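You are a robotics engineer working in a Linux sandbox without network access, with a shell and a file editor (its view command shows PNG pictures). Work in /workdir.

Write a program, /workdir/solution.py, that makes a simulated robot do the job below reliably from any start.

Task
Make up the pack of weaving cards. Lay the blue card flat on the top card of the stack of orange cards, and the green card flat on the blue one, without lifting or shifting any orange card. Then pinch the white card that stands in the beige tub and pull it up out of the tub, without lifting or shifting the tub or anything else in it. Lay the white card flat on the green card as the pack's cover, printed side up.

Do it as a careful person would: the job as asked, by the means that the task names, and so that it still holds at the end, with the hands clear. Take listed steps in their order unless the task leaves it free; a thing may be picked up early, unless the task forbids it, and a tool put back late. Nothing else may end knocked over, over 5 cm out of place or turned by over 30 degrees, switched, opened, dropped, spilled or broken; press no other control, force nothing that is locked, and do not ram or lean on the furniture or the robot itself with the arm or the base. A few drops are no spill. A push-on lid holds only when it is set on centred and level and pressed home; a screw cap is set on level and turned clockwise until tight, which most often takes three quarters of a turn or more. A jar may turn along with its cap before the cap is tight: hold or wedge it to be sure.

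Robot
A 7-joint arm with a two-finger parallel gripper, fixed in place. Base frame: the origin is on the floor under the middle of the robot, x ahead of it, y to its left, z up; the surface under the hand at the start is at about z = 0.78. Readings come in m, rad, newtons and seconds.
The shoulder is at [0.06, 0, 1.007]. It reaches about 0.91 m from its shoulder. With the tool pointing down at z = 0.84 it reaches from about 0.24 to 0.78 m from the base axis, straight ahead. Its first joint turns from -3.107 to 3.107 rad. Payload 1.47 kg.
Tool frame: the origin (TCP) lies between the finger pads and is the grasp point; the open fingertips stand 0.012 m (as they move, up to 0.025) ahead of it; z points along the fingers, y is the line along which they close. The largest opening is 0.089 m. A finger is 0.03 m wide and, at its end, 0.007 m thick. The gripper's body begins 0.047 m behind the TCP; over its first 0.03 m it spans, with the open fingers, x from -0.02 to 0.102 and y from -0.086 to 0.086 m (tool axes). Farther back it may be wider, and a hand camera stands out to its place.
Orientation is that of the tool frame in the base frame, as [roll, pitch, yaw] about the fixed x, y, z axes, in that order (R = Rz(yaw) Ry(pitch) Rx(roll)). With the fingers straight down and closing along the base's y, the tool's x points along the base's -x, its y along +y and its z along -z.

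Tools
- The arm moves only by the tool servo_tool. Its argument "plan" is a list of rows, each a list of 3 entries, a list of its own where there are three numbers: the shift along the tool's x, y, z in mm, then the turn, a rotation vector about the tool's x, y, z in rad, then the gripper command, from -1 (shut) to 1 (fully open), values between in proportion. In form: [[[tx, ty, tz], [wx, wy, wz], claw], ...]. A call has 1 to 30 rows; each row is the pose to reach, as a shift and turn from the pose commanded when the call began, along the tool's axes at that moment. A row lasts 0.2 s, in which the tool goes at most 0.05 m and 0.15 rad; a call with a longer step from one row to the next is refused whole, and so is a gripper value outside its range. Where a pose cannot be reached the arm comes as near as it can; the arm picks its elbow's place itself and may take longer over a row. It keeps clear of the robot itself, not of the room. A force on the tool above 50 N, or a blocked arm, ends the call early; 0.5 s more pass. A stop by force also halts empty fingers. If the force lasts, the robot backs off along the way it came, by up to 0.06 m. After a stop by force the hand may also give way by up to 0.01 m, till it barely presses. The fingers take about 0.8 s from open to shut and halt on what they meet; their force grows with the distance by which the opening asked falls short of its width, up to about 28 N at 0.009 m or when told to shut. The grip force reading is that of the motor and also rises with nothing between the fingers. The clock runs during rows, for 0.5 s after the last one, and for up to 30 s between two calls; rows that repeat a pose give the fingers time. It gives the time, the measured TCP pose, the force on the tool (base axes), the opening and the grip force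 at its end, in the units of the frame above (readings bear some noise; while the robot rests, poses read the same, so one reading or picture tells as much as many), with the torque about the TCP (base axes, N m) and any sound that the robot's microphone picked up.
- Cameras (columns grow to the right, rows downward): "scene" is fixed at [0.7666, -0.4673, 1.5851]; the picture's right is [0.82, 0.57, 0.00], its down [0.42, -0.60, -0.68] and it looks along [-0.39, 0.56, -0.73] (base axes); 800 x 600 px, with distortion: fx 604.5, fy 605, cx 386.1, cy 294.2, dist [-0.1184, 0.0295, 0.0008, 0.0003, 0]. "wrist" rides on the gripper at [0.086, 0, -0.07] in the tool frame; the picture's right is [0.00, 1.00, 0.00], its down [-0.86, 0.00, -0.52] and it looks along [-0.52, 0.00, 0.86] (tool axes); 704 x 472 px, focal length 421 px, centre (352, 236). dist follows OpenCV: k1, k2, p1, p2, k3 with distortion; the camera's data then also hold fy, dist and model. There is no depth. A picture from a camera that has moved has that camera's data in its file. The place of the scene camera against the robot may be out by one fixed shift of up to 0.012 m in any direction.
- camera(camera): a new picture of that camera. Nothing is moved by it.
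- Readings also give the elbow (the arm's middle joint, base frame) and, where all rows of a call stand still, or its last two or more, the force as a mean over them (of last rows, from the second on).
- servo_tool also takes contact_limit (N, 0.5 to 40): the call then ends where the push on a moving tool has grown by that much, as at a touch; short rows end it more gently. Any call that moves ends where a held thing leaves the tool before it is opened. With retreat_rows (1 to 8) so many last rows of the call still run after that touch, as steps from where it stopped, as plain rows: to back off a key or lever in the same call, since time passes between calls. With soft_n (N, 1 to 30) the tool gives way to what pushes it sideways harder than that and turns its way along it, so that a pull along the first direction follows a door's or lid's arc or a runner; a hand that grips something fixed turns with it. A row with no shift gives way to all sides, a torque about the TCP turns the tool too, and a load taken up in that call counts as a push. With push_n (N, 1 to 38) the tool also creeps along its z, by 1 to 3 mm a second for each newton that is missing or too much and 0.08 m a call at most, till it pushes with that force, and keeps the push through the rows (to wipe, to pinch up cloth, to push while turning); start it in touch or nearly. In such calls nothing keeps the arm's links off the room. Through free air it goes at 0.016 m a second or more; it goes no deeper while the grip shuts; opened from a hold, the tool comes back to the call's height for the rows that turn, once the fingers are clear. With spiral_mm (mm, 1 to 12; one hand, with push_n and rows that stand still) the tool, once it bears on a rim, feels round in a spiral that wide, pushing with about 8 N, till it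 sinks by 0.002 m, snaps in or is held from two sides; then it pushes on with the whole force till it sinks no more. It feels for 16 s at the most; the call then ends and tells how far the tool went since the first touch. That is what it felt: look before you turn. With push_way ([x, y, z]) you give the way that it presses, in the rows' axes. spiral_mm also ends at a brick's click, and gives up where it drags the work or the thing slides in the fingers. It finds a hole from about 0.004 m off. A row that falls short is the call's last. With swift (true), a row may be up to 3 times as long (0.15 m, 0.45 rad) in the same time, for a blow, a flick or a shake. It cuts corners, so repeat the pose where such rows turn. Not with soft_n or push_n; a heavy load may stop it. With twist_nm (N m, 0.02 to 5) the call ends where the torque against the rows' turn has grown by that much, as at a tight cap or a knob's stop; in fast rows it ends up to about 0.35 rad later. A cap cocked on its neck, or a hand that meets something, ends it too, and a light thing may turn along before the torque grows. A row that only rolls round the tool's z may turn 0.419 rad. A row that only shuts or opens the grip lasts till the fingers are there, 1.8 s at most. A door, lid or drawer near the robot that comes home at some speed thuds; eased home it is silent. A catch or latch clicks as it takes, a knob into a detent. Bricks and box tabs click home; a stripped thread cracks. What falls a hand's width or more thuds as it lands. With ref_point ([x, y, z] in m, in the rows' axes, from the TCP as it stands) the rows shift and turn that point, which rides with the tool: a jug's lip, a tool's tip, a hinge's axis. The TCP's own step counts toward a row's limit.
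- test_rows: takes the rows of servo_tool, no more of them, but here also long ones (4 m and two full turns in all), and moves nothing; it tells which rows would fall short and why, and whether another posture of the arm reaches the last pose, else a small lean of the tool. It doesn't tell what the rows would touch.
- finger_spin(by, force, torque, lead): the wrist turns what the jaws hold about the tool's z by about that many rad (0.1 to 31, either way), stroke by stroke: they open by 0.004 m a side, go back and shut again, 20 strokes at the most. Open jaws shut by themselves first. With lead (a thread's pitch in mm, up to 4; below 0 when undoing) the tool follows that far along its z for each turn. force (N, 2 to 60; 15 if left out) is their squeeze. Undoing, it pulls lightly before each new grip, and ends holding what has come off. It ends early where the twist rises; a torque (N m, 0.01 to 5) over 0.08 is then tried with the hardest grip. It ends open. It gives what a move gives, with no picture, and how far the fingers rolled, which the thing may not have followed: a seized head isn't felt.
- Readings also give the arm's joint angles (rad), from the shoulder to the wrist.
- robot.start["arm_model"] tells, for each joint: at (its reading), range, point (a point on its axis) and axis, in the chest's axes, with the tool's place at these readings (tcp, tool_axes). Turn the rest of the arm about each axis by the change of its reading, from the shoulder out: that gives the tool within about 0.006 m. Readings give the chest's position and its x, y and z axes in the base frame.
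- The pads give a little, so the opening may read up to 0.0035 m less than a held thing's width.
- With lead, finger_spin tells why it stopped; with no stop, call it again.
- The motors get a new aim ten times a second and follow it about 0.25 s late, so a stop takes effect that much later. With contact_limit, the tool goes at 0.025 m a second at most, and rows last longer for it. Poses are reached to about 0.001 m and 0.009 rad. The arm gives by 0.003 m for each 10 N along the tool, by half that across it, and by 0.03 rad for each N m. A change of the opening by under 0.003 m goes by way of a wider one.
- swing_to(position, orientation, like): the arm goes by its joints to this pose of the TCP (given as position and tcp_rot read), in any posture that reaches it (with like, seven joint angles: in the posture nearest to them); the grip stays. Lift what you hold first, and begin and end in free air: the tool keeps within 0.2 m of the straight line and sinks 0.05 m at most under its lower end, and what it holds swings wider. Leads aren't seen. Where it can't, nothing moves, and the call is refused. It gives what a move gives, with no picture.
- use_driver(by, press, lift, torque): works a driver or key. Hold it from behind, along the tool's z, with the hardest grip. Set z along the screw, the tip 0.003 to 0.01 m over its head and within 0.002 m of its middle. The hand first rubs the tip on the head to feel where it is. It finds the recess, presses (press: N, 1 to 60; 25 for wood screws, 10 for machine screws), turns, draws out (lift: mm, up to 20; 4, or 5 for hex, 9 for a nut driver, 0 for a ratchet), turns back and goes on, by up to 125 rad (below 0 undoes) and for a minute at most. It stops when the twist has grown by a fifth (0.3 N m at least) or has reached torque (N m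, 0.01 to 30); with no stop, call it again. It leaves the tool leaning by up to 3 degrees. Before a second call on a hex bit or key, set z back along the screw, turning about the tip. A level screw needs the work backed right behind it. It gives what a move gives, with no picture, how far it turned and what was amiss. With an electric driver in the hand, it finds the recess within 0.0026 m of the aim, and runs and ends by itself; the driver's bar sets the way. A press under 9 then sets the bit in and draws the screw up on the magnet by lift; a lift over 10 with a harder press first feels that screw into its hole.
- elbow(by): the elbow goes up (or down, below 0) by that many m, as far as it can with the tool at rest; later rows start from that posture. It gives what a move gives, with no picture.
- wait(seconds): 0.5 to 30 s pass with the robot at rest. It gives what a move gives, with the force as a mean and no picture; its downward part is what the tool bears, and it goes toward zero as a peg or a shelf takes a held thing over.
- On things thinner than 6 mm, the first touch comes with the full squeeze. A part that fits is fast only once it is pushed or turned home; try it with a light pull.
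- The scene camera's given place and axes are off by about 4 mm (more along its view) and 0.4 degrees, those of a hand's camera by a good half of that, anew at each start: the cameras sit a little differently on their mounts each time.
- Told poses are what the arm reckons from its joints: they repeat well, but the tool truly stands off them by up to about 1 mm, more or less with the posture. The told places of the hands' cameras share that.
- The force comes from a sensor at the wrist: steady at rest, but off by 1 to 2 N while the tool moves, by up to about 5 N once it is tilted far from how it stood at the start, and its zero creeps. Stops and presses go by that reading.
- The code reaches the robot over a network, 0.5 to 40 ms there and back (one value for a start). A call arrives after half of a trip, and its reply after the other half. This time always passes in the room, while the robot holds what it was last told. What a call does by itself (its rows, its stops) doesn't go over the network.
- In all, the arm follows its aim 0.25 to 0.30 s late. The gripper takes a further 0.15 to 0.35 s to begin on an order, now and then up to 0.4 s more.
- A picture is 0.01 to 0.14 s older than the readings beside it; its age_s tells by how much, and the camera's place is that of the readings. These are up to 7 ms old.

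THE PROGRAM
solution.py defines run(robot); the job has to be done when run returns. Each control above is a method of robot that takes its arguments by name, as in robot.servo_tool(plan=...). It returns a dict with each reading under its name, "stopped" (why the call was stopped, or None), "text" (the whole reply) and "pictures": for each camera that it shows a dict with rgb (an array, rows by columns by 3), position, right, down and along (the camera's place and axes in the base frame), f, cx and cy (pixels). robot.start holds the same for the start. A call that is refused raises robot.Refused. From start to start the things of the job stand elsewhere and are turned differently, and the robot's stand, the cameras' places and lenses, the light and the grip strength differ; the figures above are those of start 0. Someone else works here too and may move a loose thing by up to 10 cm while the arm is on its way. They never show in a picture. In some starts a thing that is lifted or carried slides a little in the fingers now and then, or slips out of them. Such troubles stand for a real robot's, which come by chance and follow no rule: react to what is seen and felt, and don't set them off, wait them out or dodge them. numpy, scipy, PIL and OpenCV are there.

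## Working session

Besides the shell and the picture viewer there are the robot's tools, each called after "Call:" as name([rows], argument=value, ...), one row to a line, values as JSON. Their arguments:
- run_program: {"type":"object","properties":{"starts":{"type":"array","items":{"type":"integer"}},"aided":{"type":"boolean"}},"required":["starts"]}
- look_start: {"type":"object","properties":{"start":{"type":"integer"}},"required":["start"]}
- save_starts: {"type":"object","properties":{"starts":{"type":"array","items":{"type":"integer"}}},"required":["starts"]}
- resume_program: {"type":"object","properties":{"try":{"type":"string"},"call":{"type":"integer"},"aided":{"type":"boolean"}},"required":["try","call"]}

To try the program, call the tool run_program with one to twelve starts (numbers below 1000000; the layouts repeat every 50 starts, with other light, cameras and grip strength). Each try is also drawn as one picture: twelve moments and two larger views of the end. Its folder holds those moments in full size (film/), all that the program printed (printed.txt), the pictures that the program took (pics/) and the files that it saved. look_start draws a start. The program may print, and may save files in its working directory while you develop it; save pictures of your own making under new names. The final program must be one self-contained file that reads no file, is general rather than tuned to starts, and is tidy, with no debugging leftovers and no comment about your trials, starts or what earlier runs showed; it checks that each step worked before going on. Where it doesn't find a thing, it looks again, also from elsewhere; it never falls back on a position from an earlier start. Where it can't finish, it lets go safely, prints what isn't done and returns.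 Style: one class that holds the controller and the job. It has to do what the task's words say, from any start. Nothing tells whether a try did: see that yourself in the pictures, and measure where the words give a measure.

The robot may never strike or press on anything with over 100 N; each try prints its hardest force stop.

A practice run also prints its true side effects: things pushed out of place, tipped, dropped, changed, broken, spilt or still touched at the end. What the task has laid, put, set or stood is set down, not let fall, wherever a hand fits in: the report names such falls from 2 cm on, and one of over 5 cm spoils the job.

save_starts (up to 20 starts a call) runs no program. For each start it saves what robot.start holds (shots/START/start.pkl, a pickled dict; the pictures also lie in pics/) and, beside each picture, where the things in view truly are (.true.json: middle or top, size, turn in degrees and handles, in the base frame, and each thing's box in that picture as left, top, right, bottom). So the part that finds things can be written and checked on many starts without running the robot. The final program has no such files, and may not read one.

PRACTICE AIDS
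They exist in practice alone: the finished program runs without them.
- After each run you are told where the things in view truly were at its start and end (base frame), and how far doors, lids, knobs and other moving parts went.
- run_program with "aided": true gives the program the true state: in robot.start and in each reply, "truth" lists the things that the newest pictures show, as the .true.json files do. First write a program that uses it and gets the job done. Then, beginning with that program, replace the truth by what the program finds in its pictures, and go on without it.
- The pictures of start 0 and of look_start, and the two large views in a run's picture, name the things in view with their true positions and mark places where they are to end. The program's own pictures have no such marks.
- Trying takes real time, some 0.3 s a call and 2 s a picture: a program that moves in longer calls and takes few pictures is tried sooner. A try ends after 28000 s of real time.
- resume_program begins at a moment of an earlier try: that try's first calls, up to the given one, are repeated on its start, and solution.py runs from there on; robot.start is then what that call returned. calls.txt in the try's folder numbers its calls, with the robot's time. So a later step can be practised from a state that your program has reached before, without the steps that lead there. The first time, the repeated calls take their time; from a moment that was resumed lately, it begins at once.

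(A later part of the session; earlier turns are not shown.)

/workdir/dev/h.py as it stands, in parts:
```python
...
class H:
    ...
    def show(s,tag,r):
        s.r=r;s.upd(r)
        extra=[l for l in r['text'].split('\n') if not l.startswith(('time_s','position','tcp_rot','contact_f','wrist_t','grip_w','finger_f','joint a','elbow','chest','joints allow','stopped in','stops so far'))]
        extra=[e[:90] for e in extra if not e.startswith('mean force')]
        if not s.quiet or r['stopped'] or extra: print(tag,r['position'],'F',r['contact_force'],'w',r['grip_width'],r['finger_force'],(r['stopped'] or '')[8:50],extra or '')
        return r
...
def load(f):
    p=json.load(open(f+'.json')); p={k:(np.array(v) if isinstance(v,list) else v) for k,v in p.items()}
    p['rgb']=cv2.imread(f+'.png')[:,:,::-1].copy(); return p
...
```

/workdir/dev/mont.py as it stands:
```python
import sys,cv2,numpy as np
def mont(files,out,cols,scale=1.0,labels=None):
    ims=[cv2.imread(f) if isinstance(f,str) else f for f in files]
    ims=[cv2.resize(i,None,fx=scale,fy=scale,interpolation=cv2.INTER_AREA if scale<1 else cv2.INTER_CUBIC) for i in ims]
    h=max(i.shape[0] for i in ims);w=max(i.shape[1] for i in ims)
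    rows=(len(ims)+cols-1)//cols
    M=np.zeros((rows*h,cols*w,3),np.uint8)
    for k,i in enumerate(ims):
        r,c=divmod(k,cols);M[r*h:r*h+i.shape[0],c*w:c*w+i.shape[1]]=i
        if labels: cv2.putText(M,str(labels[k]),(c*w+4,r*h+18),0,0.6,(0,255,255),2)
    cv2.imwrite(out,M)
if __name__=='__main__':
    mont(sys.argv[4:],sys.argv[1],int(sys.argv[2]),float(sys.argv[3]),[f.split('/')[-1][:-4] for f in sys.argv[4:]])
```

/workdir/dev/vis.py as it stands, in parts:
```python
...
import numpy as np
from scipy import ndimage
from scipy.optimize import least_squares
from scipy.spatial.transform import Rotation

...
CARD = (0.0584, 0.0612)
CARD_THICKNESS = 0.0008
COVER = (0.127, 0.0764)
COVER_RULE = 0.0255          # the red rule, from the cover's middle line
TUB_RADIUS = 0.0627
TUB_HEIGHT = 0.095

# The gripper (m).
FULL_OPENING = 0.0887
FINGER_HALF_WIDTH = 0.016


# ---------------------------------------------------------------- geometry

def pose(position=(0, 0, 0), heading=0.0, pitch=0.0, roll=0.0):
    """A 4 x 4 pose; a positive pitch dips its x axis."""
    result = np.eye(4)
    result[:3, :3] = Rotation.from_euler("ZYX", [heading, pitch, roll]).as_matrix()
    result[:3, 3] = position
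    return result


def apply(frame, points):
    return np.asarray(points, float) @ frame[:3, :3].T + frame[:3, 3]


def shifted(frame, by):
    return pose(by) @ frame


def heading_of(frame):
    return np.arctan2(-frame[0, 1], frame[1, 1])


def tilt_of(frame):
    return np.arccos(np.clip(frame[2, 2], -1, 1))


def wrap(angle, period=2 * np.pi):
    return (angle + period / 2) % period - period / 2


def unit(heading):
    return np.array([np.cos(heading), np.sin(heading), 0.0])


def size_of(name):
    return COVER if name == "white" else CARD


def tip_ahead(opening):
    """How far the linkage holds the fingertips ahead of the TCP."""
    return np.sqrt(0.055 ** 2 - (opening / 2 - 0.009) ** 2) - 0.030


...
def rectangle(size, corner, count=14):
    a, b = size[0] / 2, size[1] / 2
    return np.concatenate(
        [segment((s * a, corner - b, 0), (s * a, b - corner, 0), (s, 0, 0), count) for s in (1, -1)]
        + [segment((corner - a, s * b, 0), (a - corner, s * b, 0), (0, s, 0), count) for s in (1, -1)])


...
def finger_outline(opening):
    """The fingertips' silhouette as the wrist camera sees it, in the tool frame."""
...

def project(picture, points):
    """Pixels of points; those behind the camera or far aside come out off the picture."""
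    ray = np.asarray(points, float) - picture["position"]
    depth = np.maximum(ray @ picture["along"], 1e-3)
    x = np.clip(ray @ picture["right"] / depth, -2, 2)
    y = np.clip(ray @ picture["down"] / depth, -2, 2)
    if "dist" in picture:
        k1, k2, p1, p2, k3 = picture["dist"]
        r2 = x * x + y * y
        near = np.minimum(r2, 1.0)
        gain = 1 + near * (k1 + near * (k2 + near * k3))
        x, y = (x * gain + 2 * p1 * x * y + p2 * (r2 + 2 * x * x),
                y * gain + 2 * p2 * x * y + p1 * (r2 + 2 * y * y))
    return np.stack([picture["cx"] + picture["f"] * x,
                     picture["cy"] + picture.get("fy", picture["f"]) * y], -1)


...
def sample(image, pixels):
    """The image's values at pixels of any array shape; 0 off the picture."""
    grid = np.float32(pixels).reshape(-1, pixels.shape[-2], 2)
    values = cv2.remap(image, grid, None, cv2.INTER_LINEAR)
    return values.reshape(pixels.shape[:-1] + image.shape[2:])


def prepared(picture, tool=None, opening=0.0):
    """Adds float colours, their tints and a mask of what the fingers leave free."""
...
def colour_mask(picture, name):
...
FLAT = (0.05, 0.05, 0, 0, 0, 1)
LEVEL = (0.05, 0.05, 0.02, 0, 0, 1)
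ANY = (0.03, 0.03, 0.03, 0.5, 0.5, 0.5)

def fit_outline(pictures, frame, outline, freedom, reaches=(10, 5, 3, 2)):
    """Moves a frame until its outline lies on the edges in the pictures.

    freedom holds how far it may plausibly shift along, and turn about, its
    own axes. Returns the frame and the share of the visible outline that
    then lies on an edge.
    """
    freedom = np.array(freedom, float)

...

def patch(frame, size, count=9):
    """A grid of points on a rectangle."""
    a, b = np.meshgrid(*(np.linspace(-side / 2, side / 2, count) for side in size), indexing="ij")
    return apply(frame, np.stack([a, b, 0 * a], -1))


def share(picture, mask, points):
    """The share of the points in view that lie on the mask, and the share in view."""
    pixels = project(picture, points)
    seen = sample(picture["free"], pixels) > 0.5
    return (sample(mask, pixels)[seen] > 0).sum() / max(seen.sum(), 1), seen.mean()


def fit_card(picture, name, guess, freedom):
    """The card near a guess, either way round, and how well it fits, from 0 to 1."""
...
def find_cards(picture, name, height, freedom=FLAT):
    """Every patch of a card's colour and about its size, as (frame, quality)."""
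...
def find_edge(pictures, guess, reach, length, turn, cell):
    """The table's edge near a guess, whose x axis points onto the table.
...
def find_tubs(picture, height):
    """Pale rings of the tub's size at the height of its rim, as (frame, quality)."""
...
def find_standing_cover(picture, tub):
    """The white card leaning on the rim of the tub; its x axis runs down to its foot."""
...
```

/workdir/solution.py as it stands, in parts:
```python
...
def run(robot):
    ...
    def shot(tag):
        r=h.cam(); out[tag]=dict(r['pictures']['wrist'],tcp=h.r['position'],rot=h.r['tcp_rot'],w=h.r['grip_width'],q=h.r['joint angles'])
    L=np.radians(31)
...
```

View /workdir/dev/a.png

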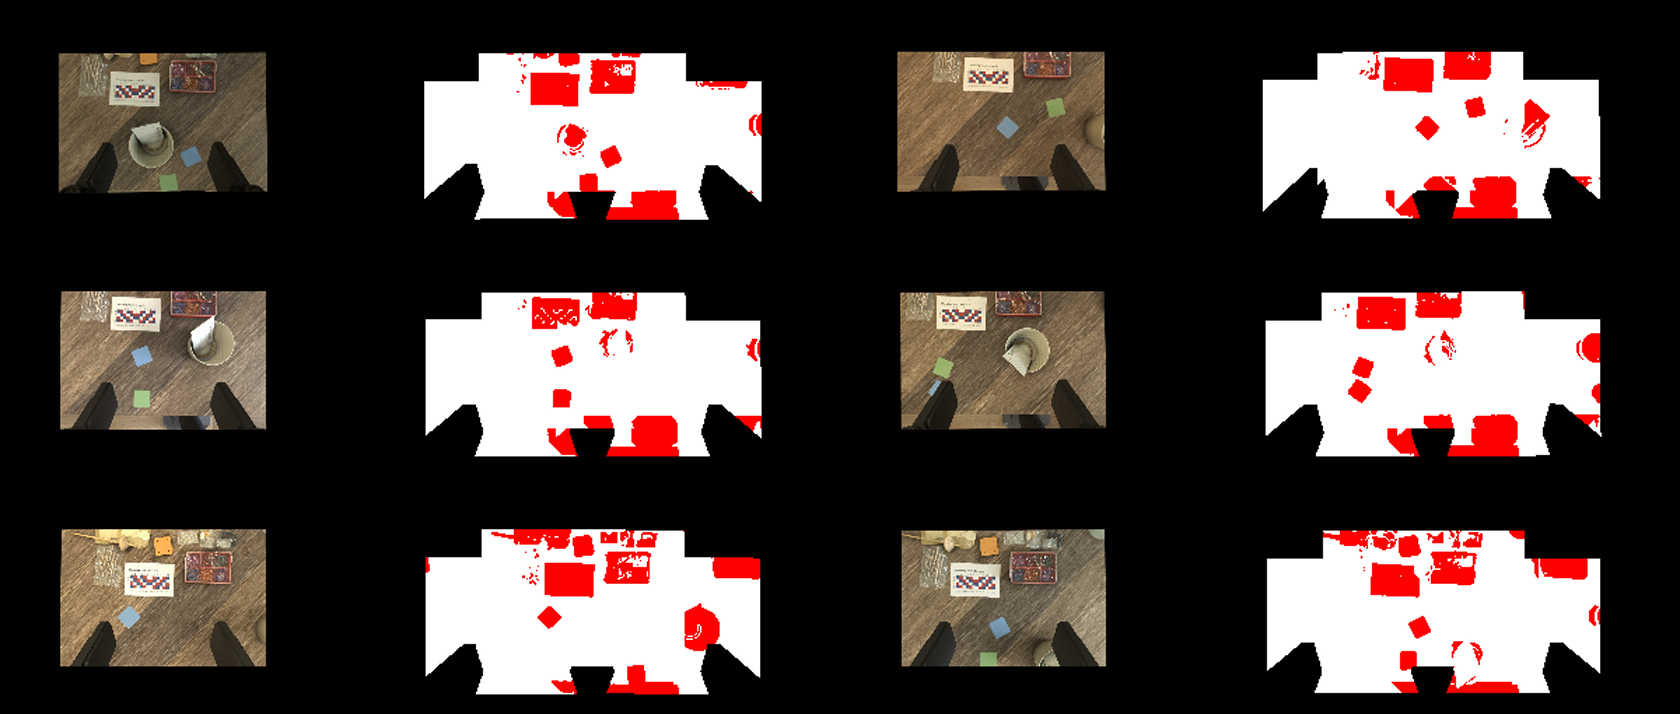

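```bash
cd /workdir/dev && python3 - <<'E'
s=open('vis.py').read()
s=s.replace("COVER_RULE = 0.0255 ","COVER_RULE = 0.0188 ")
s=s.replace("from scipy import ndimage\n","from scipy import ndimage, sparse\n").replace("from scipy.spatial","from scipy.sparse.csgraph import dijkstra\nfrom scipy.spatial")
s+='''

def shows_print(picture, cover):
    """Whether the white card's red rule is on the side in view."""
    along, across = np.meshgrid(np.linspace(-0.05, 0.02, 30), np.arange(-0.033, 0.033, 0.00025), indexing="ij")
    profile = sample(picture["colour"], project(picture, apply(cover, np.stack([along, across, 0 * along], -1))))
    redness = np.log(profile[..., 0].mean(0) + 4) - np.log(profile[..., 1].mean(0) + 4)
    redness -= ndimage.median_filter(redness, 25)
    return redness[np.abs(np.abs(across[0]) - COVER_RULE) < 0.003].max() > 0.03


def bare_wood(picture, points):
    """Which points of the table's plane have the colour that most of the picture has."""
    pixels = project(picture, points)
    seen = sample(picture["free"], pixels) > 0.5
    tints = np.stack([sample(cv2.GaussianBlur(layer, (0, 0), 2.5), pixels)
                      for layer in (picture["red"], picture["blue"], np.log(picture["light"]))], -1)
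    return seen & np.all(np.abs(tints - np.median(tints[seen], 0)) < (0.085, 0.11, 0.6), -1)


# ---------------------------------------------------------------- planning

CELL = 0.01
GRID = np.stack(np.meshgrid(np.arange(0.1, 0.95, CELL), np.arange(-0.7, 0.8, CELL), indexing="ij"), -1)


def distance_from(point):
    return np.linalg.norm(GRID - point[:2], axis=-1)


def crowding(distance, wanted):
    """A cost that grows steeply where a distance is less than wanted."""
    return (np.maximum(wanted - distance, 0) / 0.01) ** 2


def cheapest_route(start, cost, end_cost):
    """The points of the grid's cheapest way from start to wherever it is cheapest to end."""
    index = np.arange(cost.size).reshape(cost.shape)
    tails, heads, weights = [], [], []
    for i, j in ((1, 0), (0, 1), (1, 1), (1, -1), (2, 1), (2, -1), (1, 2), (1, -2)):
        tail, head = index[2:-2, 2:-2].ravel(), np.roll(index, (-i, -j), (0, 1))[2:-2, 2:-2].ravel()
        tails.append(tail)
        heads.append(head)
        weights.append(np.hypot(i, j) * CELL * (cost.flat[tail] + cost.flat[head]) / 2)
    graph = sparse.csr_matrix((np.concatenate(weights), (np.concatenate(tails), np.concatenate(heads))),
                              (cost.size, cost.size))
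    total, before = dijkstra(graph, False, np.argmin(distance_from(start)), return_predecessors=True)
    cells = [np.argmin(total + end_cost.ravel())]
    while before[cells[-1]] >= 0:
        cells.append(before[cells[-1]])
    return GRID.reshape(-1, 2)[cells[::-1]]


def resampled(points, step, limit=np.inf):
    """Evenly spaced points along a polyline, from its start and for limit at most."""
    reached = np.r_[0, np.cumsum(np.linalg.norm(np.diff(points, axis=0), axis=1))]
    length = min(reached[-1], limit)
    stations = np.linspace(0, length, max(int(np.ceil(length / step - 1e-6)), 1) + 1)
    return np.stack([np.interp(stations, reached, column) for column in np.transpose(points)], -1)
'''
open('vis.py','w').write(s)
E
cat > job.py <<'E'


# ----------------------------------------------------------- the hand's poses

DOWN = pose(roll=np.pi)


def hand(position, heading=0.0, lean=0.0):
    """The tool pointing down and leaning to a heading, with the camera on that side."""
    return pose(position, heading, -lean) @ DOWN


def hand_heading(tool):
    return heading_of(tool @ DOWN)


def bearing(position):
    """The direction of a place from the shoulder."""
    return np.arctan2(position[1], position[0] - SHOULDER_AHEAD)


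def twist_of(tool):
    """How far the wrist is turned from having the camera on its far side."""
    return wrap(hand_heading(tool) - bearing(tool[:3, 3]))


def pinch_pose(card, along, lean, opening):
    """The tool whose fingertips cross a card's plane at its sides, along from its middle."""
    return card @ hand((along, 0, 0), 0, lean) @ pose((0, 0, -tip_ahead(opening)))


def lowest_fingertip(tool, opening, short=0.0):
    return apply(tool, [(x, y, tip_ahead(opening) - short) for y in (-opening / 2, opening / 2)
                        for x in (-FINGER_HALF_WIDTH, FINGER_HALF_WIDTH)])[:, 2].min()


def squared(card, heading, period):
    """The same card with its frame turned to lie nearest a heading, and its size in that frame."""
    frame, size = card
    turns = int(round((wrap(heading - heading_of(frame)) - wrap(heading - heading_of(frame), period)) / (np.pi / 2)))
    return frame @ pose(heading=turns * np.pi / 2), size[::-1] if turns % 2 else size


class Setback(Exception):
    """A step has not worked; the card is to be found again."""


class Stuck(Exception):
    """The job cannot go on."""


class PackMaker:
    """Controls the arm and makes up the pack."""

    def __init__(self, robot):
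        self.robot = robot
        self.read(robot.start)
        self.asked = FULL_OPENING
        self.camera_told = np.linalg.inv(self.tool) @ camera_pose(robot.start["pictures"]["wrist"])
        self.camera_true = None
        self.table = TABLE_HEIGHT
        self.touched = False
        self.edge = self.tub = self.pack = self.clearance = None
        self.loose = {}
        self.held = None

    # ------------------------------------------------------------ controller

    def read(self, reply):
        self.tool = pose(reply["position"], *reply["tcp_rot"][::-1])
        self.opening = reply["grip_width"]
        self.force = np.array(reply["contact_force"])
        self.wrist_angle = reply["joint angles"][6]
        return reply

    def send(self, poses, **options):
        """Runs through tool poses, a row each; returns why it stopped early, if it did."""
        claw = float(np.clip(2 * self.asked / FULL_OPENING - 1, -1, 1))
        origin = self.tool
        for first in range(0, len(poses), 30):
            steps = [np.linalg.inv(origin) @ goal for goal in poses[first:first + 30]]
            plan = [[(1000 * step[:3, 3]).tolist(), Rotation.from_matrix(step[:3, :3]).as_rotvec().tolist(), claw]
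                    for step in steps]
            reply = self.read(self.robot.servo_tool(plan=plan, **options))
            if reply["stopped"]:
                return reply["stopped"]
            origin = origin @ steps[-1]
        return None

    def between(self, start, end, step):
        """Poses from start to end that don't take the wrist through its stop."""
        first, last = hand_heading(start), hand_heading(end)
        turn = wrap(last - first)
        if abs(turn) > 0.5:
            twist = wrap(twist_of(start) + self.wrist_angle) - self.wrist_angle
            turn = twist_of(end) - twist + bearing(end[:3, 3]) - bearing(start[:3, 3])
        lean = [Rotation.from_matrix((pose(heading=-h) @ tool)[:3, :3]) for h, tool in ((first, start), (last, end))]
        change = (lean[0].inv() * lean[1]).as_rotvec()
        shift = end[:3, 3] - start[:3, 3]
        count = max(np.linalg.norm(shift) / step, (abs(turn) + np.linalg.norm(change)) / 0.13, 1)
        poses = []
        for part in np.linspace(0, 1, int(np.ceil(count)) + 1)[1:]:
            goal = pose(start[:3, 3] + part * shift, first + part * turn)
            goal[:3, :3] = goal[:3, :3] @ (lean[0] * Rotation.from_rotvec(part * change)).as_matrix()
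            poses.append(goal)
        return poses

    def move(self, *goals, step=0.04, opening=None):
        """Moves through free air, and makes sure that it has arrived."""
        if opening is not None:
            self.asked = opening
        poses = []
        for goal in goals:
            poses += self.between(poses[-1] if poses else self.tool, goal, step)
        stopped = self.send(poses)
        if stopped and "left the tool" in stopped:
            if self.held is not None:
                raise Setback("the card has left the fingers")
            stopped = self.send(self.between(self.tool, goals[-1], step))
        miss = np.linalg.inv(goals[-1]) @ self.tool
        if stopped or np.linalg.norm(miss[:3, 3]) > 0.008 or Rotation.from_matrix(miss[:3, :3]).magnitude() > 0.08:
            raise Setback(f"the hand has not arrived ({stopped or 'out of reach'})")

    def feel(self, goal, limit=4.0):
        """Moves gently; returns whether something was touched on the way."""
        return self.send(self.between(self.tool, goal, 0.004), contact_limit=limit) is not None

    def grip(self, opening):
        self.asked = opening
        self.send([self.tool] * 3)

    def raised(self, tool, height):
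        """The pose lifted, if need be, to a height over the table."""
        return shifted(tool, (0, 0, max(self.table + height - tool[2, 3], 0)))

    def travel(self, goal, opening=None):
        """Moves to a pose by a way that passes over everything on the table."""
        near = np.linalg.norm((goal - self.tool)[:2, 3]) < 0.04
        height = LOOK_HEIGHT if near else SAFE_HEIGHT
        if self.tool[2, 3] < self.table + 0.06:
            self.move(self.raised(self.tool, 0.07))
        self.move(self.raised(self.tool, height), self.raised(goal, height), goal, opening=opening)

    def look(self):
        """A wrist picture, with the camera's place corrected by where it sees the fingers."""
        picture = self.robot.camera(camera="wrist")["pictures"]["wrist"]
        tool = camera_pose(picture) @ np.linalg.inv(self.camera_told)
        if self.camera_true is None:
            seeming, quality = fit_outline([prepared(picture)], tool, finger_outline(self.opening),
                                           (0.005, 0.005, 0.005, 0.004, 0.004, 0.004), (24, 12, 5, 3, 2))
            if quality > 0.8:
                self.camera_true = np.linalg.inv(seeming) @ camera_pose(picture)
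        camera = tool @ (self.camera_told if self.camera_true is None else self.camera_true)
        picture = dict(picture, **dict(zip(("right", "down", "along", "position"), camera[:3].T)))
        return prepared(picture, tool, self.opening)

    def look_down(self, place, height, heading=0.0):
        """A picture taken straight down from a height over a place on the table."""
        tool = hand((0, 0, 0), heading, np.arctan2(-self.camera_told[0, 2], self.camera_told[2, 2]))
        tool[:3, 3] = np.r_[place[:2], self.table + height] - apply(tool, self.camera_told[:3, 3])
        self.travel(tool, FULL_OPENING)
        return self.look()

    # --------------------------------------------------------- finding things

    def unfold(self):
        """Takes the posture with the elbow up, in which the wrist can turn both ways."""
        goal = hand((0.38, -0.2, self.table + 0.35), 0, np.radians(31))
        toward = float(bearing(goal[:3, 3]))
        self.read(self.robot.swing_to(
            position=goal[:3, 3].tolist(), like=[toward, 0, 0, 2, 0, 1, toward],
            orientation=Rotation.from_matrix(goal[:3, :3]).as_euler("xyz").tolist()))

    def survey(self):
        """Finds the table's edge, the cards, the stack, the tub and the bare parts of the table."""
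        pictures, seen = [], {name: [] for name in ("blue", "green", "orange", "tub")}
        for count, spot in enumerate(VIEWPOINTS, 1):
            pictures.append(self.look_down(spot, SURVEY_HEIGHT))
            for name in ("blue", "green"):
                seen[name] += find_cards(pictures[-1], name, self.table + CARD_THICKNESS)
            seen["orange"] += find_cards(pictures[-1], "orange", self.table + 0.01)
            seen["tub"] += find_tubs(pictures[-1], self.table + TUB_HEIGHT)
            found = {name: best_of(sightings, 0.6) for name, sightings in seen.items()}
            if count >= 4 and all(frame is not None for frame in found.values()):
                break
        else:
            raise Stuck("not found: " + ", ".join(name for name, frame in found.items() if frame is None))
        self.tub, self.pack = found.pop("tub"), found.pop("orange")
        self.loose = found
        self.edge, contrast = find_edge(pictures, pose((0.28, 0.1, self.table)), 0.15, 0.6, 0.05, 0.0015)
        if contrast < 1.5:
            raise Stuck("the table's edge was not found")
        points = np.dstack([GRID, np.full(GRID.shape[:2], self.table)])
        bare = np.any([bare_wood(picture, points) for picture in pictures], 0)
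        bare |= (self.inset(points) < 0.015) | (distance_from(self.tub[:3, 3]) < 0.11)
        for card in self.loose.values():
            bare |= distance_from(card[:3, 3]) < 0.05
        self.clearance = CELL * ndimage.distance_transform_edt(bare)

    def inset(self, points):
        """How far points lie inside the table's edge."""
        return (points - self.edge[:3, 3]) @ self.edge[:3, 0]

    def measure_edge(self, pictures, place):
        """Refines the table's edge beside a place."""
        guess = shifted(self.edge, self.edge[:3, 1] * ((place - self.edge[:3, 3]) @ self.edge[:3, 1]))
        guess[2, 3] = self.table
        edge, contrast = find_edge(pictures, guess, 0.005, 0.13, 0.007, 0.0004)
        if contrast > 1.5:
            self.edge = edge

    def measure_pack(self, name):
        """Looks closely at the pack; returns the card of this colour on it, if there is one."""
        heading = heading_of(self.pack)
        height = 0.24 if name == "white" else 0.18
        picture = self.look_down(self.pack[:3, 3] - 0.02 * unit(heading), height, heading)
        sightings = [(card, quality) for card, quality in find_cards(picture, name, self.pack[2, 3], LEVEL)
                     if np.linalg.norm((card - self.pack)[:3, 3]) < 0.03]
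        return best_of(sightings, 0.65), picture

    def inspect(self, name, near):
        """Looks closely at a loose card, with the hand placed for pressing on it."""
        for _ in range(3):
            place = np.r_[near[:2, 3], self.table + (0.2 if name == "white" else LOOK_HEIGHT)]
            goal = hand(place, self.pressing_heading(place[None], 0.0))
            if np.linalg.norm((goal - self.tool)[:3, 3]) > 0.02:
                beside_tub = np.linalg.norm((near - self.tub)[:2, 3]) < 0.11
                self.travel(self.raised(goal, SAFE_HEIGHT) if beside_tub else goal, STANCE)
            picture = self.look()
            sightings = find_cards(picture, name, self.table + CARD_THICKNESS)
            card, near = best_of(sightings, 0.7), best_of(sightings, 0.12)
            if card is not None:
                self.loose[name] = card
                return picture
            if near is None:
                break
        return None

    def locate(self, name):
        """Finds a loose card where it was last seen, or else anywhere on the table."""
        picture = self.inspect(name, self.loose[name])
        if picture is not None:
            return picture
        last = self.loose[name][:2, 3]
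        for spot in [np.clip(last, (0.38, -0.4), (0.68, 0.55))] + list(VIEWPOINTS):
            hint = best_of(find_cards(self.look_down(spot, SURVEY_HEIGHT), name, self.table), 0.4)
            picture = None if hint is None else self.inspect(name, hint)
            if picture is not None:
                return picture
        raise Stuck(f"the {name} card is nowhere to be seen")

    def locate_tub(self):
        """Finds the tub where it was last seen, or else anywhere; returns a picture from over it."""
        for spot in [None, self.tub[:2, 3], *VIEWPOINTS]:
            hint = self.tub if spot is None else best_of(
                find_tubs(self.look_down(spot, SURVEY_HEIGHT), self.table + TUB_HEIGHT), 0.55)
            for _ in range(2 if hint is not None else 0):
                picture = self.look_down(hint[:3, 3], 0.32)
                tub = best_of(find_tubs(picture, self.table + TUB_HEIGHT), 0.6)
                if tub is None:
                    break
                centred, self.tub, hint = np.linalg.norm((tub - hint)[:2, 3]) < 0.025, tub, tub
                if centred:
                    return picture
        raise Stuck("the tub is nowhere to be seen")

    # ------------------------------------------- sliding a card to the edge

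    def pressing_heading(self, places, turn):
        """The heading for a stroke that keeps the hand off the tub, the robot and its wrist stop."""
        places = places[:, :2]

        def cost(heading):
            headings = heading + np.linspace(0, turn, len(places))
            ahead = np.stack([np.cos(headings), np.sin(headings)], -1)
            to_tub = self.tub[:2, 3] - places
            x, y = np.sum(to_tub * ahead, 1), to_tub[:, 1] * ahead[:, 0] - to_tub[:, 0] * ahead[:, 1]
            gap = np.hypot(x - np.clip(x, -0.04, 0.105), np.maximum(np.abs(y) - 0.06, 0)).min() - TUB_REACH
            twist = np.abs(wrap(headings - bearing(places.T))).max()
            camera = np.linalg.norm(places + 0.1 * ahead - (SHOULDER_AHEAD, 0), axis=1).min()
            return (crowding(gap, 0.035) + crowding(camera, 0.19) + 100 * (twist > 2.7)
                    + 0.3 * twist ** 2 + 0.3 * abs(wrap(heading - hand_heading(self.tool))))

        return min(hand_heading(self.tool) + np.radians(np.arange(0, 360, 10)), key=cost)

    def carrying_cost(self):
        """The cost of each place for a card held low, with the hand behind it."""
        behind = self.tub[:3, 3] + 0.04 * self.edge[:3, 0]
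        return 3 * crowding(distance_from(behind), 0.2)

    def route_to_edge(self, name):
        """A free way for a card to a stretch of the edge where the leaning hand has room."""
        card = self.loose[name][:3, 3]
        radius = np.linalg.norm(size_of(name)) / 2
        inset = self.inset(np.dstack([GRID, np.full(GRID.shape[:2], self.table)]))
        others = sum(crowding(distance_from(other[:3, 3]), radius + 0.06)
                     for key, other in self.loose.items() if key != name)
        reach = np.linalg.norm(GRID, axis=-1)
        cost = (1 + others + 3 * crowding(distance_from(self.tub[:3, 3]), 0.15) + 3 * crowding(reach, 0.29)
                + crowding(self.clearance, radius + 0.015) + crowding(inset, 0.04) + 3 * crowding(-reach, -0.74))
        behind = self.tub[:3, 3] + 0.075 * self.edge[:3, 0]
        berth = (others + 3 * crowding(distance_from(behind), 0.2) + crowding(self.clearance, 0.1)
                 + 3 * crowding(np.abs(GRID[..., 1]), 0.32) + 3 * crowding(-np.abs(GRID[..., 1]), -0.6))
        end_cost = 0.05 * berth + 0.3 * distance_from(self.pack[:3, 3]) + 1e6 * (np.abs(inset - 0.04) > 0.0051)
        return cheapest_route(card, cost, end_cost)

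    def press(self, place, heading):
        """Sets the fingertips on a card, and takes the table's height from that touch."""
        level = self.table + CARD_THICKNESS + tip_ahead(STANCE)
        hover = hand((*place, level + (0.004 if self.touched else 0.015)), heading)
        self.move(self.raised(hover, LOOK_HEIGHT), shifted(hover, (0, 0, 0.015)), opening=STANCE)
        if self.feel(hover) and self.touched:
            raise Setback("something stands in the fingers' way")
        for _ in range(3):
            if self.send([self.tool] * 8, push_n=PRESS_FORCE):
                break
            if self.force[2] > PRESS_FORCE / 2:
                if not self.touched:
                    self.table = self.tool[2, 3] - tip_ahead(self.opening) - CARD_THICKNESS
                    self.touched = True
                return
        raise Setback("the fingers have found no hold on the card")

    def stroke(self, places, turn, grasp):
        """Slides and turns a card under the fingertips, which press on it grasp off its middle."""
        heading = self.pressing_heading(places + grasp, turn)
        self.press(places[0] + grasp, heading)
        start = self.tool
        poses = []
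        for place, angle in zip(places[1:], np.linspace(0, turn, len(places))[1:]):
            poses.append(pose((*place, 0), angle) @ pose((*-places[0], 0)) @ start)
        stopped = self.send(poses, push_n=PRESS_FORCE)
        self.send(self.between(self.tool, shifted(self.tool, (0, 0, 0.008)), 0.002))
        if stopped:
            raise Setback(f"the card would not slide ({stopped})")
        self.move(self.raised(self.tool, LOOK_HEIGHT))

    def slide_to_edge(self, name):
        """Slides a card until it lies square to the table's edge and overhangs it."""
        period = np.pi if name == "white" else np.pi / 2
        wanted = COVER_INSET if name == "white" else CARD_INSET
        for _ in range(24):
            picture = self.locate(name)
            middle = self.loose[name][:3, 3]
            if self.inset(middle) < 0.06 and abs(middle[1]) > 0.27:
                self.measure_edge([picture], middle)
            inset, inward = self.inset(middle), self.edge[:2, 0]
            skew = wrap(heading_of(self.edge) - heading_of(self.loose[name]), period)
            route = self.route_to_edge(name)
            in_berth = inset < 0.06 and abs((route[-1] - middle[:2]) @ self.edge[:2, 1]) < 0.025
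            trace(name, "at", middle, "inset %.1f skew %.1f" % (inset * 1000, np.degrees(skew)), "berth", route[-1], "table %.4f" % self.table)
            if in_berth and abs(skew) < np.radians(3) and abs(inset - wanted) < 0.0025:
                return
            route = np.array([middle[:2]] if in_berth else [middle[:2], *route[2:-1], route[-1]])
            end = route[-1] + inward * (wanted - self.inset(np.r_[route[-1], self.table]))
            length = np.linalg.norm(np.diff([*route, end], axis=0), axis=1).sum()
            spare = abs(skew) * TURNING_RUN - length
            if abs(skew) > np.radians(2) and spare > 0:
                route = np.array([*route, route[-1] + inward * (spare / 2 + 0.003)])
            places = resampled([*route, end], 0.004, 0.12)
            run = np.linalg.norm(np.diff(places, axis=0), axis=1).sum()
            turn = np.clip(skew / 0.85, -run / TURNING_RUN, run / TURNING_RUN)
            self.stroke(places, turn, 0.008 * inward * (self.inset(np.r_[places[-1], self.table]) < 0.03))
        raise Setback("the card does not come to the edge")

    # ------------------------------------------------------- picking and laying

    def pinch(self, name, card, size):
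        """Closes on a card's two sides, and makes sure that it is between the fingers."""
        self.grip(size[1] - SQUEEZE)
        trace("pinch %.4f of %.4f" % (self.opening, size[1]), self.force)
        if abs(self.opening - size[1]) > 0.0035:
            raise Setback(f"the fingers have missed the {name} card")
        self.held = (np.linalg.inv(self.tool) @ card, size)

    def check_hold(self, name):
        """Sees how the card sits in the fingers; returns the picture."""
        seat, size = self.held
        picture = self.look()
        guess = self.tool @ seat
        card, quality = fit_outline([picture], guess, rectangle(size, 0.007), ANY, (24, 12, 6, 3, 2))
        quality *= share(picture, colour_mask(picture, name), patch(card, np.subtract(size, 0.012)))[0]
        d = np.linalg.inv(guess) @ card
        trace("hold", d[:3, 3] * 1000, np.degrees(Rotation.from_matrix(d[:3, :3]).as_rotvec()), "q %.2f w %.4f" % (quality, self.opening))
        if quality < 0.5 or self.opening < size[1] - 0.0045:
            raise Setback(f"the {name} card is not in the fingers")
        self.held = (np.linalg.inv(self.tool) @ card, size)
        return picture

    def holding_at(self, card):
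        """The tool pose that puts the held card into this frame."""
        return card @ np.linalg.inv(self.held[0])

    def take_from_edge(self, name):
        period = np.pi if name == "white" else np.pi / 2
        card, size = squared((self.loose[name], size_of(name)), heading_of(self.edge), period)
        opening = min(size[1] + 0.016, FULL_OPENING)
        beside = apply(card, [(0, s * (opening / 2 + 0.008), 0) for s in (1, -1)])
        goal = pinch_pose(card, -self.inset(beside).max() - EDGE_GAP, CARD_LEAN, size[1])
        self.move(self.raised(goal, LOOK_HEIGHT), shifted(goal, (0, 0, 0.05)), opening=opening)
        seen, quality = fit_card(self.look(), name, self.loose[name], FLAT)
        trace("before pinch", (seen - card)[:3, 3] * 1000, "q %.2f" % quality)
        if quality < 0.6 or np.linalg.norm((seen - card)[:2, 3]) > 0.004:
            raise Setback(f"the {name} card has moved")
        goal = shifted(goal, card[:3, 1] * ((seen - card)[:3, 3] @ card[:3, 1]))
        self.move(shifted(goal, (0, 0, 0.015)))
        if self.feel(goal):
            raise Setback("the fingers have met the table")
        self.pinch(name, card, size)
        self.move(shifted(self.tool, (0, 0, 0.014)), step=0.005)
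        inside = shifted(card, 0.04 * self.edge[:3, 0] + (0, 0, CARRY_HEIGHT))
        self.move(self.holding_at(inside), step=0.015)
        self.loose[name] = inside
        self.check_hold(name)

    def take_from_tub(self):
        picture = self.locate_tub()
        card, quality = find_standing_cover(picture, self.tub)
        trace("cover", card[:3, 3], np.degrees([heading_of(card), tilt_of(card)]), "q %.2f" % quality, shows_print(picture, card))
        if quality < 0.6:
            raise Setback("the white card is not to be seen in the tub")

        def grasp(frame):
            for depth in np.arange(0.024, 0.006, -0.001):
                goal = pinch_pose(frame, depth - COVER[0] / 2, COVER_LEAN, COVER[1])
                if lowest_fingertip(goal, COVER[1]) > self.table + TUB_HEIGHT + 0.0025:
                    return goal
            raise Setback("too little of the white card stands over the rim")

        self.travel(shifted(grasp(card), (0, 0, 0.045)), FULL_OPENING)
        seen, quality = fit_outline([self.look()], card, rectangle(COVER, 0.003),
                                    (0.005, 0.005, 0.005, 0.02, 0.02, 0.02), (16, 8, 4, 2))
        trace("cover close", (seen - card)[:3, 3] * 1000, "q %.2f" % quality)
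        if quality < 0.5 or np.linalg.norm((seen - card)[:3, 3]) > 0.008:
            raise Setback("the white card has moved")
        self.move(shifted(grasp(seen), (0, 0, 0.025)))
        if self.feel(grasp(seen), 3.0):
            raise Setback("the fingers have met the tub")
        self.pinch("white", seen, COVER)
        self.move(shifted(self.tool, (0, 0, 0.02)), step=0.005)
        self.move(shifted(self.tool, (0, 0, 0.095)), step=0.015)
        self.check_hold("white")

    def carry(self, name, low):
        """Brings the held card over the pack, low over the table if there is a way."""
        heading = heading_of(self.pack)
        over = pose((*self.pack[:2, 3], self.table + CARRY_HEIGHT), heading)
        if low:
            before = over[:3, 3] - 0.07 * unit(heading)
            cost = 1 + self.carrying_cost() + 0.1 * crowding(self.clearance, 0.05)
            start = (self.tool @ self.held[0])[:3, 3]
            route = cheapest_route(start, cost, 1e3 * distance_from(before))
            places = resampled([start[:2], *route[2:-2], before[:2]], 0.024)[1:]
            self.move(*(self.holding_at(pose((*place, over[2, 3]), heading)) for place in places), step=0.03)
        else:
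            goal = self.holding_at(over)
            self.move(shifted(goal, (0, 0, max(self.tool[2, 3] - goal[2, 3], 0))), goal, step=0.03)
        self.check_hold(name)

    def set_down(self, name):
        """Lays the held card's front on the pack and lets go, with the fingers clear of the pack."""
        size = self.held[1]
        straddles = size[1] > max(CARD) + 0.01
        floor = self.table + 0.002 if straddles else self.pack[2, 3] + 0.0005
        for dip in np.radians(np.arange(0, 12, 0.5)):
            card = self.pack @ pose((CARD[0] / 2, 0, CARD_THICKNESS + 0.0007), 0, dip) @ pose((-CARD[0] / 2, 0, 0))
            goal = self.holding_at(card)
            if lowest_fingertip(goal, self.opening, 0 if straddles else 0.002) > floor:
                break
        self.move(shifted(goal, (0, 0, 0.015)), step=0.02)
        touched = self.feel(goal, 2.5)
        trace("down dip %.1f" % np.degrees(dip), touched, (self.tool - goal)[:3, 3] * 1000, self.force)
        self.held = None
        self.grip(min(size[1] + 0.014, FULL_OPENING))
        self.move(shifted(self.tool, (0, 0, 0.025)), step=0.008)

    def let_go(self):
        """Frees the hand after a setback."""
        self.held = None
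        self.move(self.raised(self.tool, SAFE_HEIGHT))

    def lay(self, name):
        """Puts one card on the pack, finding it again as often as it gets away."""
        for _ in range(ATTEMPTS):
            try:
                if name in self.loose:
                    self.slide_to_edge(name)
                    self.take_from_edge(name)
                else:
                    self.take_from_tub()
                self.carry(name, name in self.loose)
                self.set_down(name)
                card, picture = self.measure_pack(name)
                if card is None:
                    raise Setback(f"the {name} card is not on the pack")
                trace("laid", (card - self.pack)[:3, 3] * 1000, np.degrees(wrap(heading_of(card) - heading_of(self.pack), np.pi / 2)))
                self.pack = shifted(self.pack, (0, 0, CARD_THICKNESS))
                self.loose.pop(name, None)
                return
            except Setback as setback:
                print(f"{name} card: {setback}")
                self.let_go()
        raise Stuck(f"the {name} card could not be laid")

    def run(self):
        self.unfold()
        self.survey()
        self.pack = squared((self.pack, CARD), bearing(self.pack[:3, 3]) / 2, np.pi / 2)[0]
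        stack, _ = self.measure_pack("orange")
        if stack is None:
            raise Stuck("the orange stack was not found")
        self.pack = squared((stack, CARD), heading_of(self.pack), np.pi / 2)[0]
        trace("edge", self.edge[:3, 3], "tub", self.tub[:3, 3], "pack", self.pack[:3, 3], np.degrees(heading_of(self.pack)))
        for name in ("blue", "green", "white"):
            self.lay(name)
        self.move(self.raised(self.tool, SAFE_HEIGHT))


def run(robot):
    PackMaker(robot).run()
E
python3 - <<'E'
s=open('vis.py').read()
s=s.replace('''FINGER_HALF_WIDTH = 0.016
''','''FINGER_HALF_WIDTH = 0.016
SHOULDER_AHEAD = 0.06

# Heights over the table (m) and places to look from.
TABLE_HEIGHT = 0.78          # roughly; the first touch tells it
CARRY_HEIGHT = 0.045
LOOK_HEIGHT = 0.12
SAFE_HEIGHT = 0.19
SURVEY_HEIGHT = 0.45
VIEWPOINTS = ((0.40, -0.22), (0.46, 0.10), (0.40, 0.44), (0.64, 0.26),
              (0.58, 0.50), (0.60, -0.08), (0.36, 0.24), (0.52, -0.36))

# Sliding, pinching and retrying.
STANCE = 0.02                # the opening while the fingertips press on a card
PRESS_FORCE = 9.0
TURNING_RUN = 0.08           # a card turns well only while it slides: m for each rad
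CARD_INSET = 0.0075          # how far inside the edge an overhanging card's middle stays
COVER_INSET = 0.033
EDGE_GAP = 0.0015
CARD_LEAN = np.radians(30)
COVER_LEAN = np.radians(45)
SQUEEZE = 0.006
ATTEMPTS = 6
''').replace('''TUB_HEIGHT = 0.095
''','''TUB_HEIGHT = 0.095
TUB_REACH = 0.075            # its radius with the white card's corners
''').replace('''def project(picture, points):''','''def camera_pose(picture):
    result = np.eye(4)
    result[:3] = np.transpose([picture[key] for key in ("right", "down", "along", "position")])
    return result


def project(picture, points):''').replace('''def patch(frame''','''def best_of(sightings, least):
    """The frame of the best (frame, quality) pair, if it is good enough."""
    frame, quality = max(sightings, key=lambda sighting: sighting[1], default=(None, 0))
    return frame if quality >= least else None


def patch(frame''')
open('vis.py','w').write(s)
E
cat > trace.py <<'E'


np.set_printoptions(precision=3, suppress=True, linewidth=200)
_T = [0]
def trace(*a):
    with open("trace.txt", "a") as f: print("%.0f" % _T[0], *a, file=f)
_read = PackMaker.read
def _r(self, reply):
    _T[0] = reply["time_s"]
    if reply.get("stopped") or "out of reach" in reply.get("text", ""): trace("STOP", reply.get("stopped"), reply["position"], reply["contact_force"], "reach" if "out of reach" in reply["text"] else "")
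    return _read(self, reply)
PackMaker.read = _r
import builtins
def print(*a, **k):
    builtins.print(*a, **k)
    if "file" not in k: trace("PRINT", *a)
E
cat > build.sh <<'E'
cd /workdir/dev && cat vis.py job.py trace.py > ../solution.py && python3 -c "import ast;ast.parse(open('../solution.py').read())"
E
sh build.sh; python3 -c "
import pickle;d=pickle.load(open('/workdir/shots/0/start.pkl','rb'));print(list(d),{k:type(v) for k,v in d['pictures']['scene'].items()})"
```

```text
['stopped', 'text', 'time_s', 'position', 'tcp_rot', 'contact_force', 'wrist_torque', 'grip_width', 'finger_force', 'joint angles', 'elbow', 'chest position', 'chest axes', 'pictures', 'arm_model'] {'position': <class 'numpy.ndarray'>, 'right': <class 'numpy.ndarray'>, 'down': <class 'numpy.ndarray'>, 'along': <class 'numpy.ndarray'>, 'f': <class 'float'>, 'cx': <class 'float'>, 'cy': <class 'float'>, 'fy': <class 'float'>, 'dist': <class 'numpy.ndarray'>, 'model': <class 'str'>, 'age_s': <class 'float'>, 'rgb': <class 'numpy.ndarray'>}
```

Call:
run_program(starts=[0])

```text
start 0: the program crashed; ended at 190 s after 115 calls; force stops 0; side effects: blank green is still touched; stock card doesn't lie flat; picture: runs/013_start0/film.png
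truly, at the start (base frame, m): blue card blank middle [0.542, 0.303, 0.781], turned 158.0 degrees; weaving card middle [0.749, 0.221, 0.789], turned -83.0 degrees; green card blank middle [0.546, 0.132, 0.78], turned 41.0 degrees; pasteboard stock card middle [0.397, -0.17, 0.845], turned 85.0 degrees; waste tub middle [0.399, -0.143, 0.828], turned -5.0 degrees; brass bead bangle middle [0.399, -0.143, 0.787], turned -5.0 degrees; blue bead jar lid middle [0.35, -0.51, 0.837], turned -90.0 degrees; bead dish middle [0.5, -0.47, 0.796], turned -90.0 degrees; bead box lid middle [0.671, 0.073, 0.805], turned to -0.0 degrees (shut 0.0, open 170.0)
truly, at the end (base frame, m): blue card blank middle [0.748, 0.221, 0.79], turned -174.0 degrees; weaving card middle [0.748, 0.221, 0.789], turned -84.0 degrees; green card blank middle [0.736, 0.219, 0.834], turned 2.0 degrees; pasteboard stock card middle [0.397, -0.17, 0.845], turned 85.0 degrees; waste tub middle [0.399, -0.143, 0.828], turned -5.0 degrees; weaving card middle [0.749, 0.221, 0.789], turned -83.0 degrees; weaving card middle [0.749, 0.222, 0.788], turned -83.0 degrees; weaving card middle [0.749, 0.221, 0.787], turned -84.0 degrees; weaving card middle [0.75, 0.22, 0.785], turned -85.0 degrees; weaving card middle [0.75, 0.22, 0.784], turned -83.0 degrees; weaving card middle [0.751, 0.22, 0.784], turned -83.0 degrees; weaving card middle [0.752, 0.22, 0.783], turned -80.0 degrees; weaving card middle [0.752, 0.219, 0.781], turned -77.0 degrees; weaving card middle [0.753, 0.219, 0.78], turned -73.0 degrees; threading chart middle [0.633, 0.27, 0.78], its own corners [[0.577, 0.36, 0.78], [0.571, 0.184, 0.78], [0.689, 0.18, 0.78], [0.695, 0.356, 0.78]], 100% lying open; clear seed bead bag middle [0.782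, 0.132, 0.783], turned -90.0 degrees
truly, parts that move: bead box lid turns from 0 (shut) to 170 (open) degrees: -0 at the start, -0 to -0 on the way, -0 at the end
green card: the hand has not arrived (out of reach)
Traceback (most recent call last):
  File "solution.py", line 908, in lay
    self.set_down(name)
    ~~~~~~~~~~~~~^^^^^^
  File "solution.py", line 886, in set_down
    self.move(shifted(goal, (0, 0, 0.015)), step=0.02)
    ~~~~~~~~~^^^^^^^^^^^^^^^^^^^^^^^^^^^^^^^^^^^^^^^^^
  File "solution.py", line 538, in move
    raise Setback(f"the hand has not arrived ({stopped or 'out of reach'})")
<run_path>.Setback: the hand has not arrived (out of reach)

During handling of the above exception, another exception occurred:

Traceback (most recent call last):
  File "solution.py", line 936, in run
    PackMaker(robot).run()
    ~~~~~~~~~~~~~~~~~~~~^^
  File "solution.py", line 931, in run
    self.lay(name)
    ~~~~~~~~^^^^^^
  File "solution.py", line 918, in lay
    self.let_go()
    ~~~~~~~~~~~^^
  File "solution.py", line 896, in let_go
    self.move(self.raised(self.tool, SAFE_HEIGHT))
    ~~~~~~~~~^^^^^^^^^^^^^^^^^^^^^^^^^^^^^^^^^^^^^
  File "solution.py", line 538, in move
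    raise Setback(f"the hand has not arrived ({stopped or 'out of reach'})")
<run_path>.Setback: the hand has not arrived (out of reach)
```

```bash
cd /workdir/runs/013_start0 && cat trace.txt; tail -8 calls.txt | cut -c1-200
```

```text
19 edge [0.272 0.1   0.78 ] tub [ 0.401 -0.144  0.875] pack [0.749 0.22  0.79 ] 6.447700881975875
22 blue at [0.543 0.302 0.781] inset 269.8 skew 21.9 berth [0.31 0.36] table 0.7800
40 blue at [0.433 0.308 0.78 ] inset 160.4 skew -0.5 berth [0.31 0.36] table 0.7795
56 blue at [0.336 0.349 0.78 ] inset 62.9 skew 1.4 berth [0.31 0.36] table 0.7795
69 blue at [0.286 0.358 0.78 ] inset 14.0 skew 1.6 berth [0.31 0.36] table 0.7795
78 blue at [0.281 0.358 0.78 ] inset 9.3 skew 0.4 berth [0.31 0.36] table 0.7795
82 before pinch [ 0.428 -0.088  0.   ] q 1.00
86 pinch 0.0609 of 0.0612 [-0.1 -0.2 -0.1]
88 hold [ 1.407 -1.173  3.989] [-0.511  6.9    0.275] q 0.90 w 0.0609
93 hold [ 0.216 -0.689 -2.12 ] [ 5.778 -7.326  1.073] q 0.78 w 0.0609
96 down dip 10.5 False [ 0.316 -0.334  0.673] [-0.1  0.2  2.2]
101 laid [-0.146 -0.869  0.434] -0.18327732256839022
103 green at [0.546 0.131 0.78 ] inset 274.5 skew -40.9 berth [0.31 0.36] table 0.7795
120 green at [0.471 0.201 0.78 ] inset 199.2 skew -1.4 berth [0.31 0.36] table 0.7795
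137 green at [0.396 0.273 0.78 ] inset 124.1 skew 0.8 berth [0.31 0.36] table 0.7795
154 green at [0.32  0.348 0.78 ] inset 48.4 skew 1.0 berth [0.31 0.36] table 0.7795
165 green at [0.283 0.347 0.78 ] inset 11.5 skew 0.3 berth [0.31 0.36] table 0.7795
174 green at [0.28  0.347 0.78 ] inset 8.1 skew 0.6 berth [0.31 0.36] table 0.7795
176 before pinch [-0.417 -0.359  0.   ] q 1.00
181 pinch 0.0609 of 0.0612 [ 0.3 -0.4 -0.1]
183 hold [ 0.875 -1.552  2.183] [ 2.348  4.81  -0.083] q 1.00 w 0.0609
188 hold [1.911 1.146 1.738] [-14.013   1.691   2.913] q 0.71 w 0.0609
190 STOP None [0.718, 0.2151, 0.8297] [0.5, -0.5, -0.2] reach
190 PRINT green card: the hand has not arrived (out of reach)
190 STOP None [0.716, 0.2152, 0.8524] [0.3, -0.1, 0.4] reach
108 180.7 s servo_tool
109 181.8 s servo_tool
110 183.2 s servo_tool
111 183.2 s camera
112 188.0 s servo_tool
113 188.0 s camera
114 189.6 s servo_tool
115 190.3 s servo_tool
```

View /workdir/runs/013_start0/film.png

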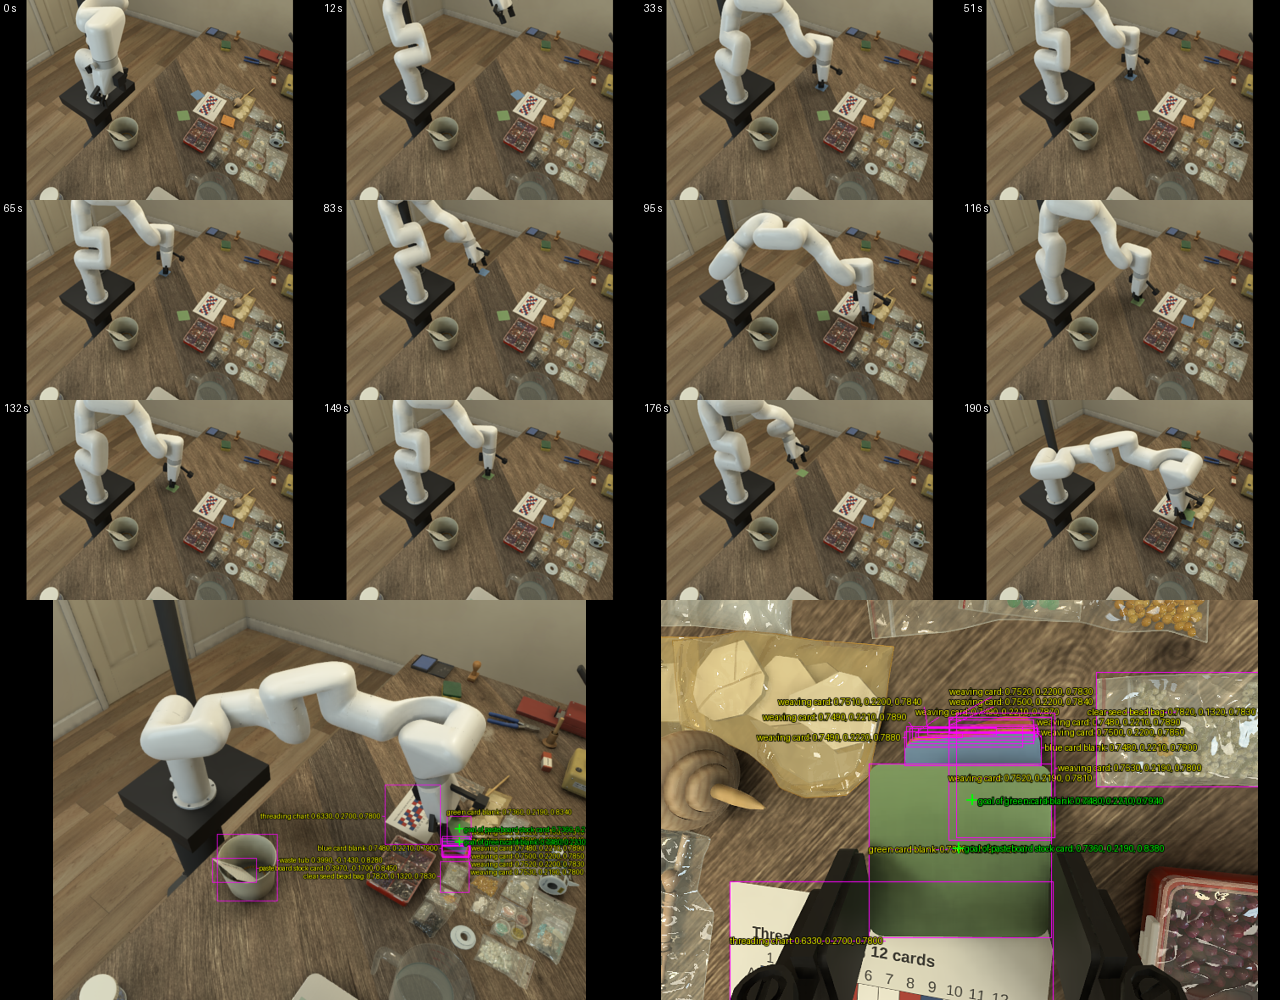

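```bash
cd /workdir/dev && ls ../runs/013_start0/pics | head -70 | tr '\n' ' '; cat ../runs/013_start0/pics/$(ls ../runs/013_start0/pics | grep json | grep -v true | tail -1) | head -c 600; python3 - <<'E'
import glob
from mont import *
f=sorted(glob.glob('../runs/013_start0/pics/*wrist.png'))
mont([f[i] for i in (11,12,13,14,-2,-1)],'a.png',3,0.9,[f[i][-14:] for i in (11,12,13,14,-2,-1)])
E
```

```text
000_scene.json 000_scene.png 000_wrist.json 000_wrist.png 004_wrist.json 004_wrist.png 006_wrist.json 006_wrist.png 009_wrist.json 009_wrist.png 011_wrist.json 011_wrist.png 014_wrist.json 014_wrist.png 016_wrist.json 016_wrist.png 026_wrist.json 026_wrist.png 029_wrist.json 029_wrist.png 038_wrist.json 038_wrist.png 048_wrist.json 048_wrist.png 057_wrist.json 057_wrist.png 059_wrist.json 059_wrist.png 067_wrist.json 067_wrist.png 069_wrist.json 069_wrist.png 077_wrist.json 077_wrist.png 079_wrist.json 079_wrist.png 089_wrist.json 089_wrist.png 099_wrist.json 099_wrist.png 109_wrist.json 109_wrist.png 119_wrist.json 119_wrist.png 126_wrist.json 126_wrist.png 129_wrist.json 129_wrist.png 135_wrist.json 135_wrist.png 138_wrist.json 138_wrist.png {"position": [0.6867, 0.2193, 0.9439], "right": [0.1149, -0.9926, 0.0406], "down": [-0.9912, -0.1172, -0.0617], "along": [0.0661, -0.0332, -0.9973], "f": 420.9, "cx": 352.0, "cy": 236.0, "age_s": 0.034}
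```

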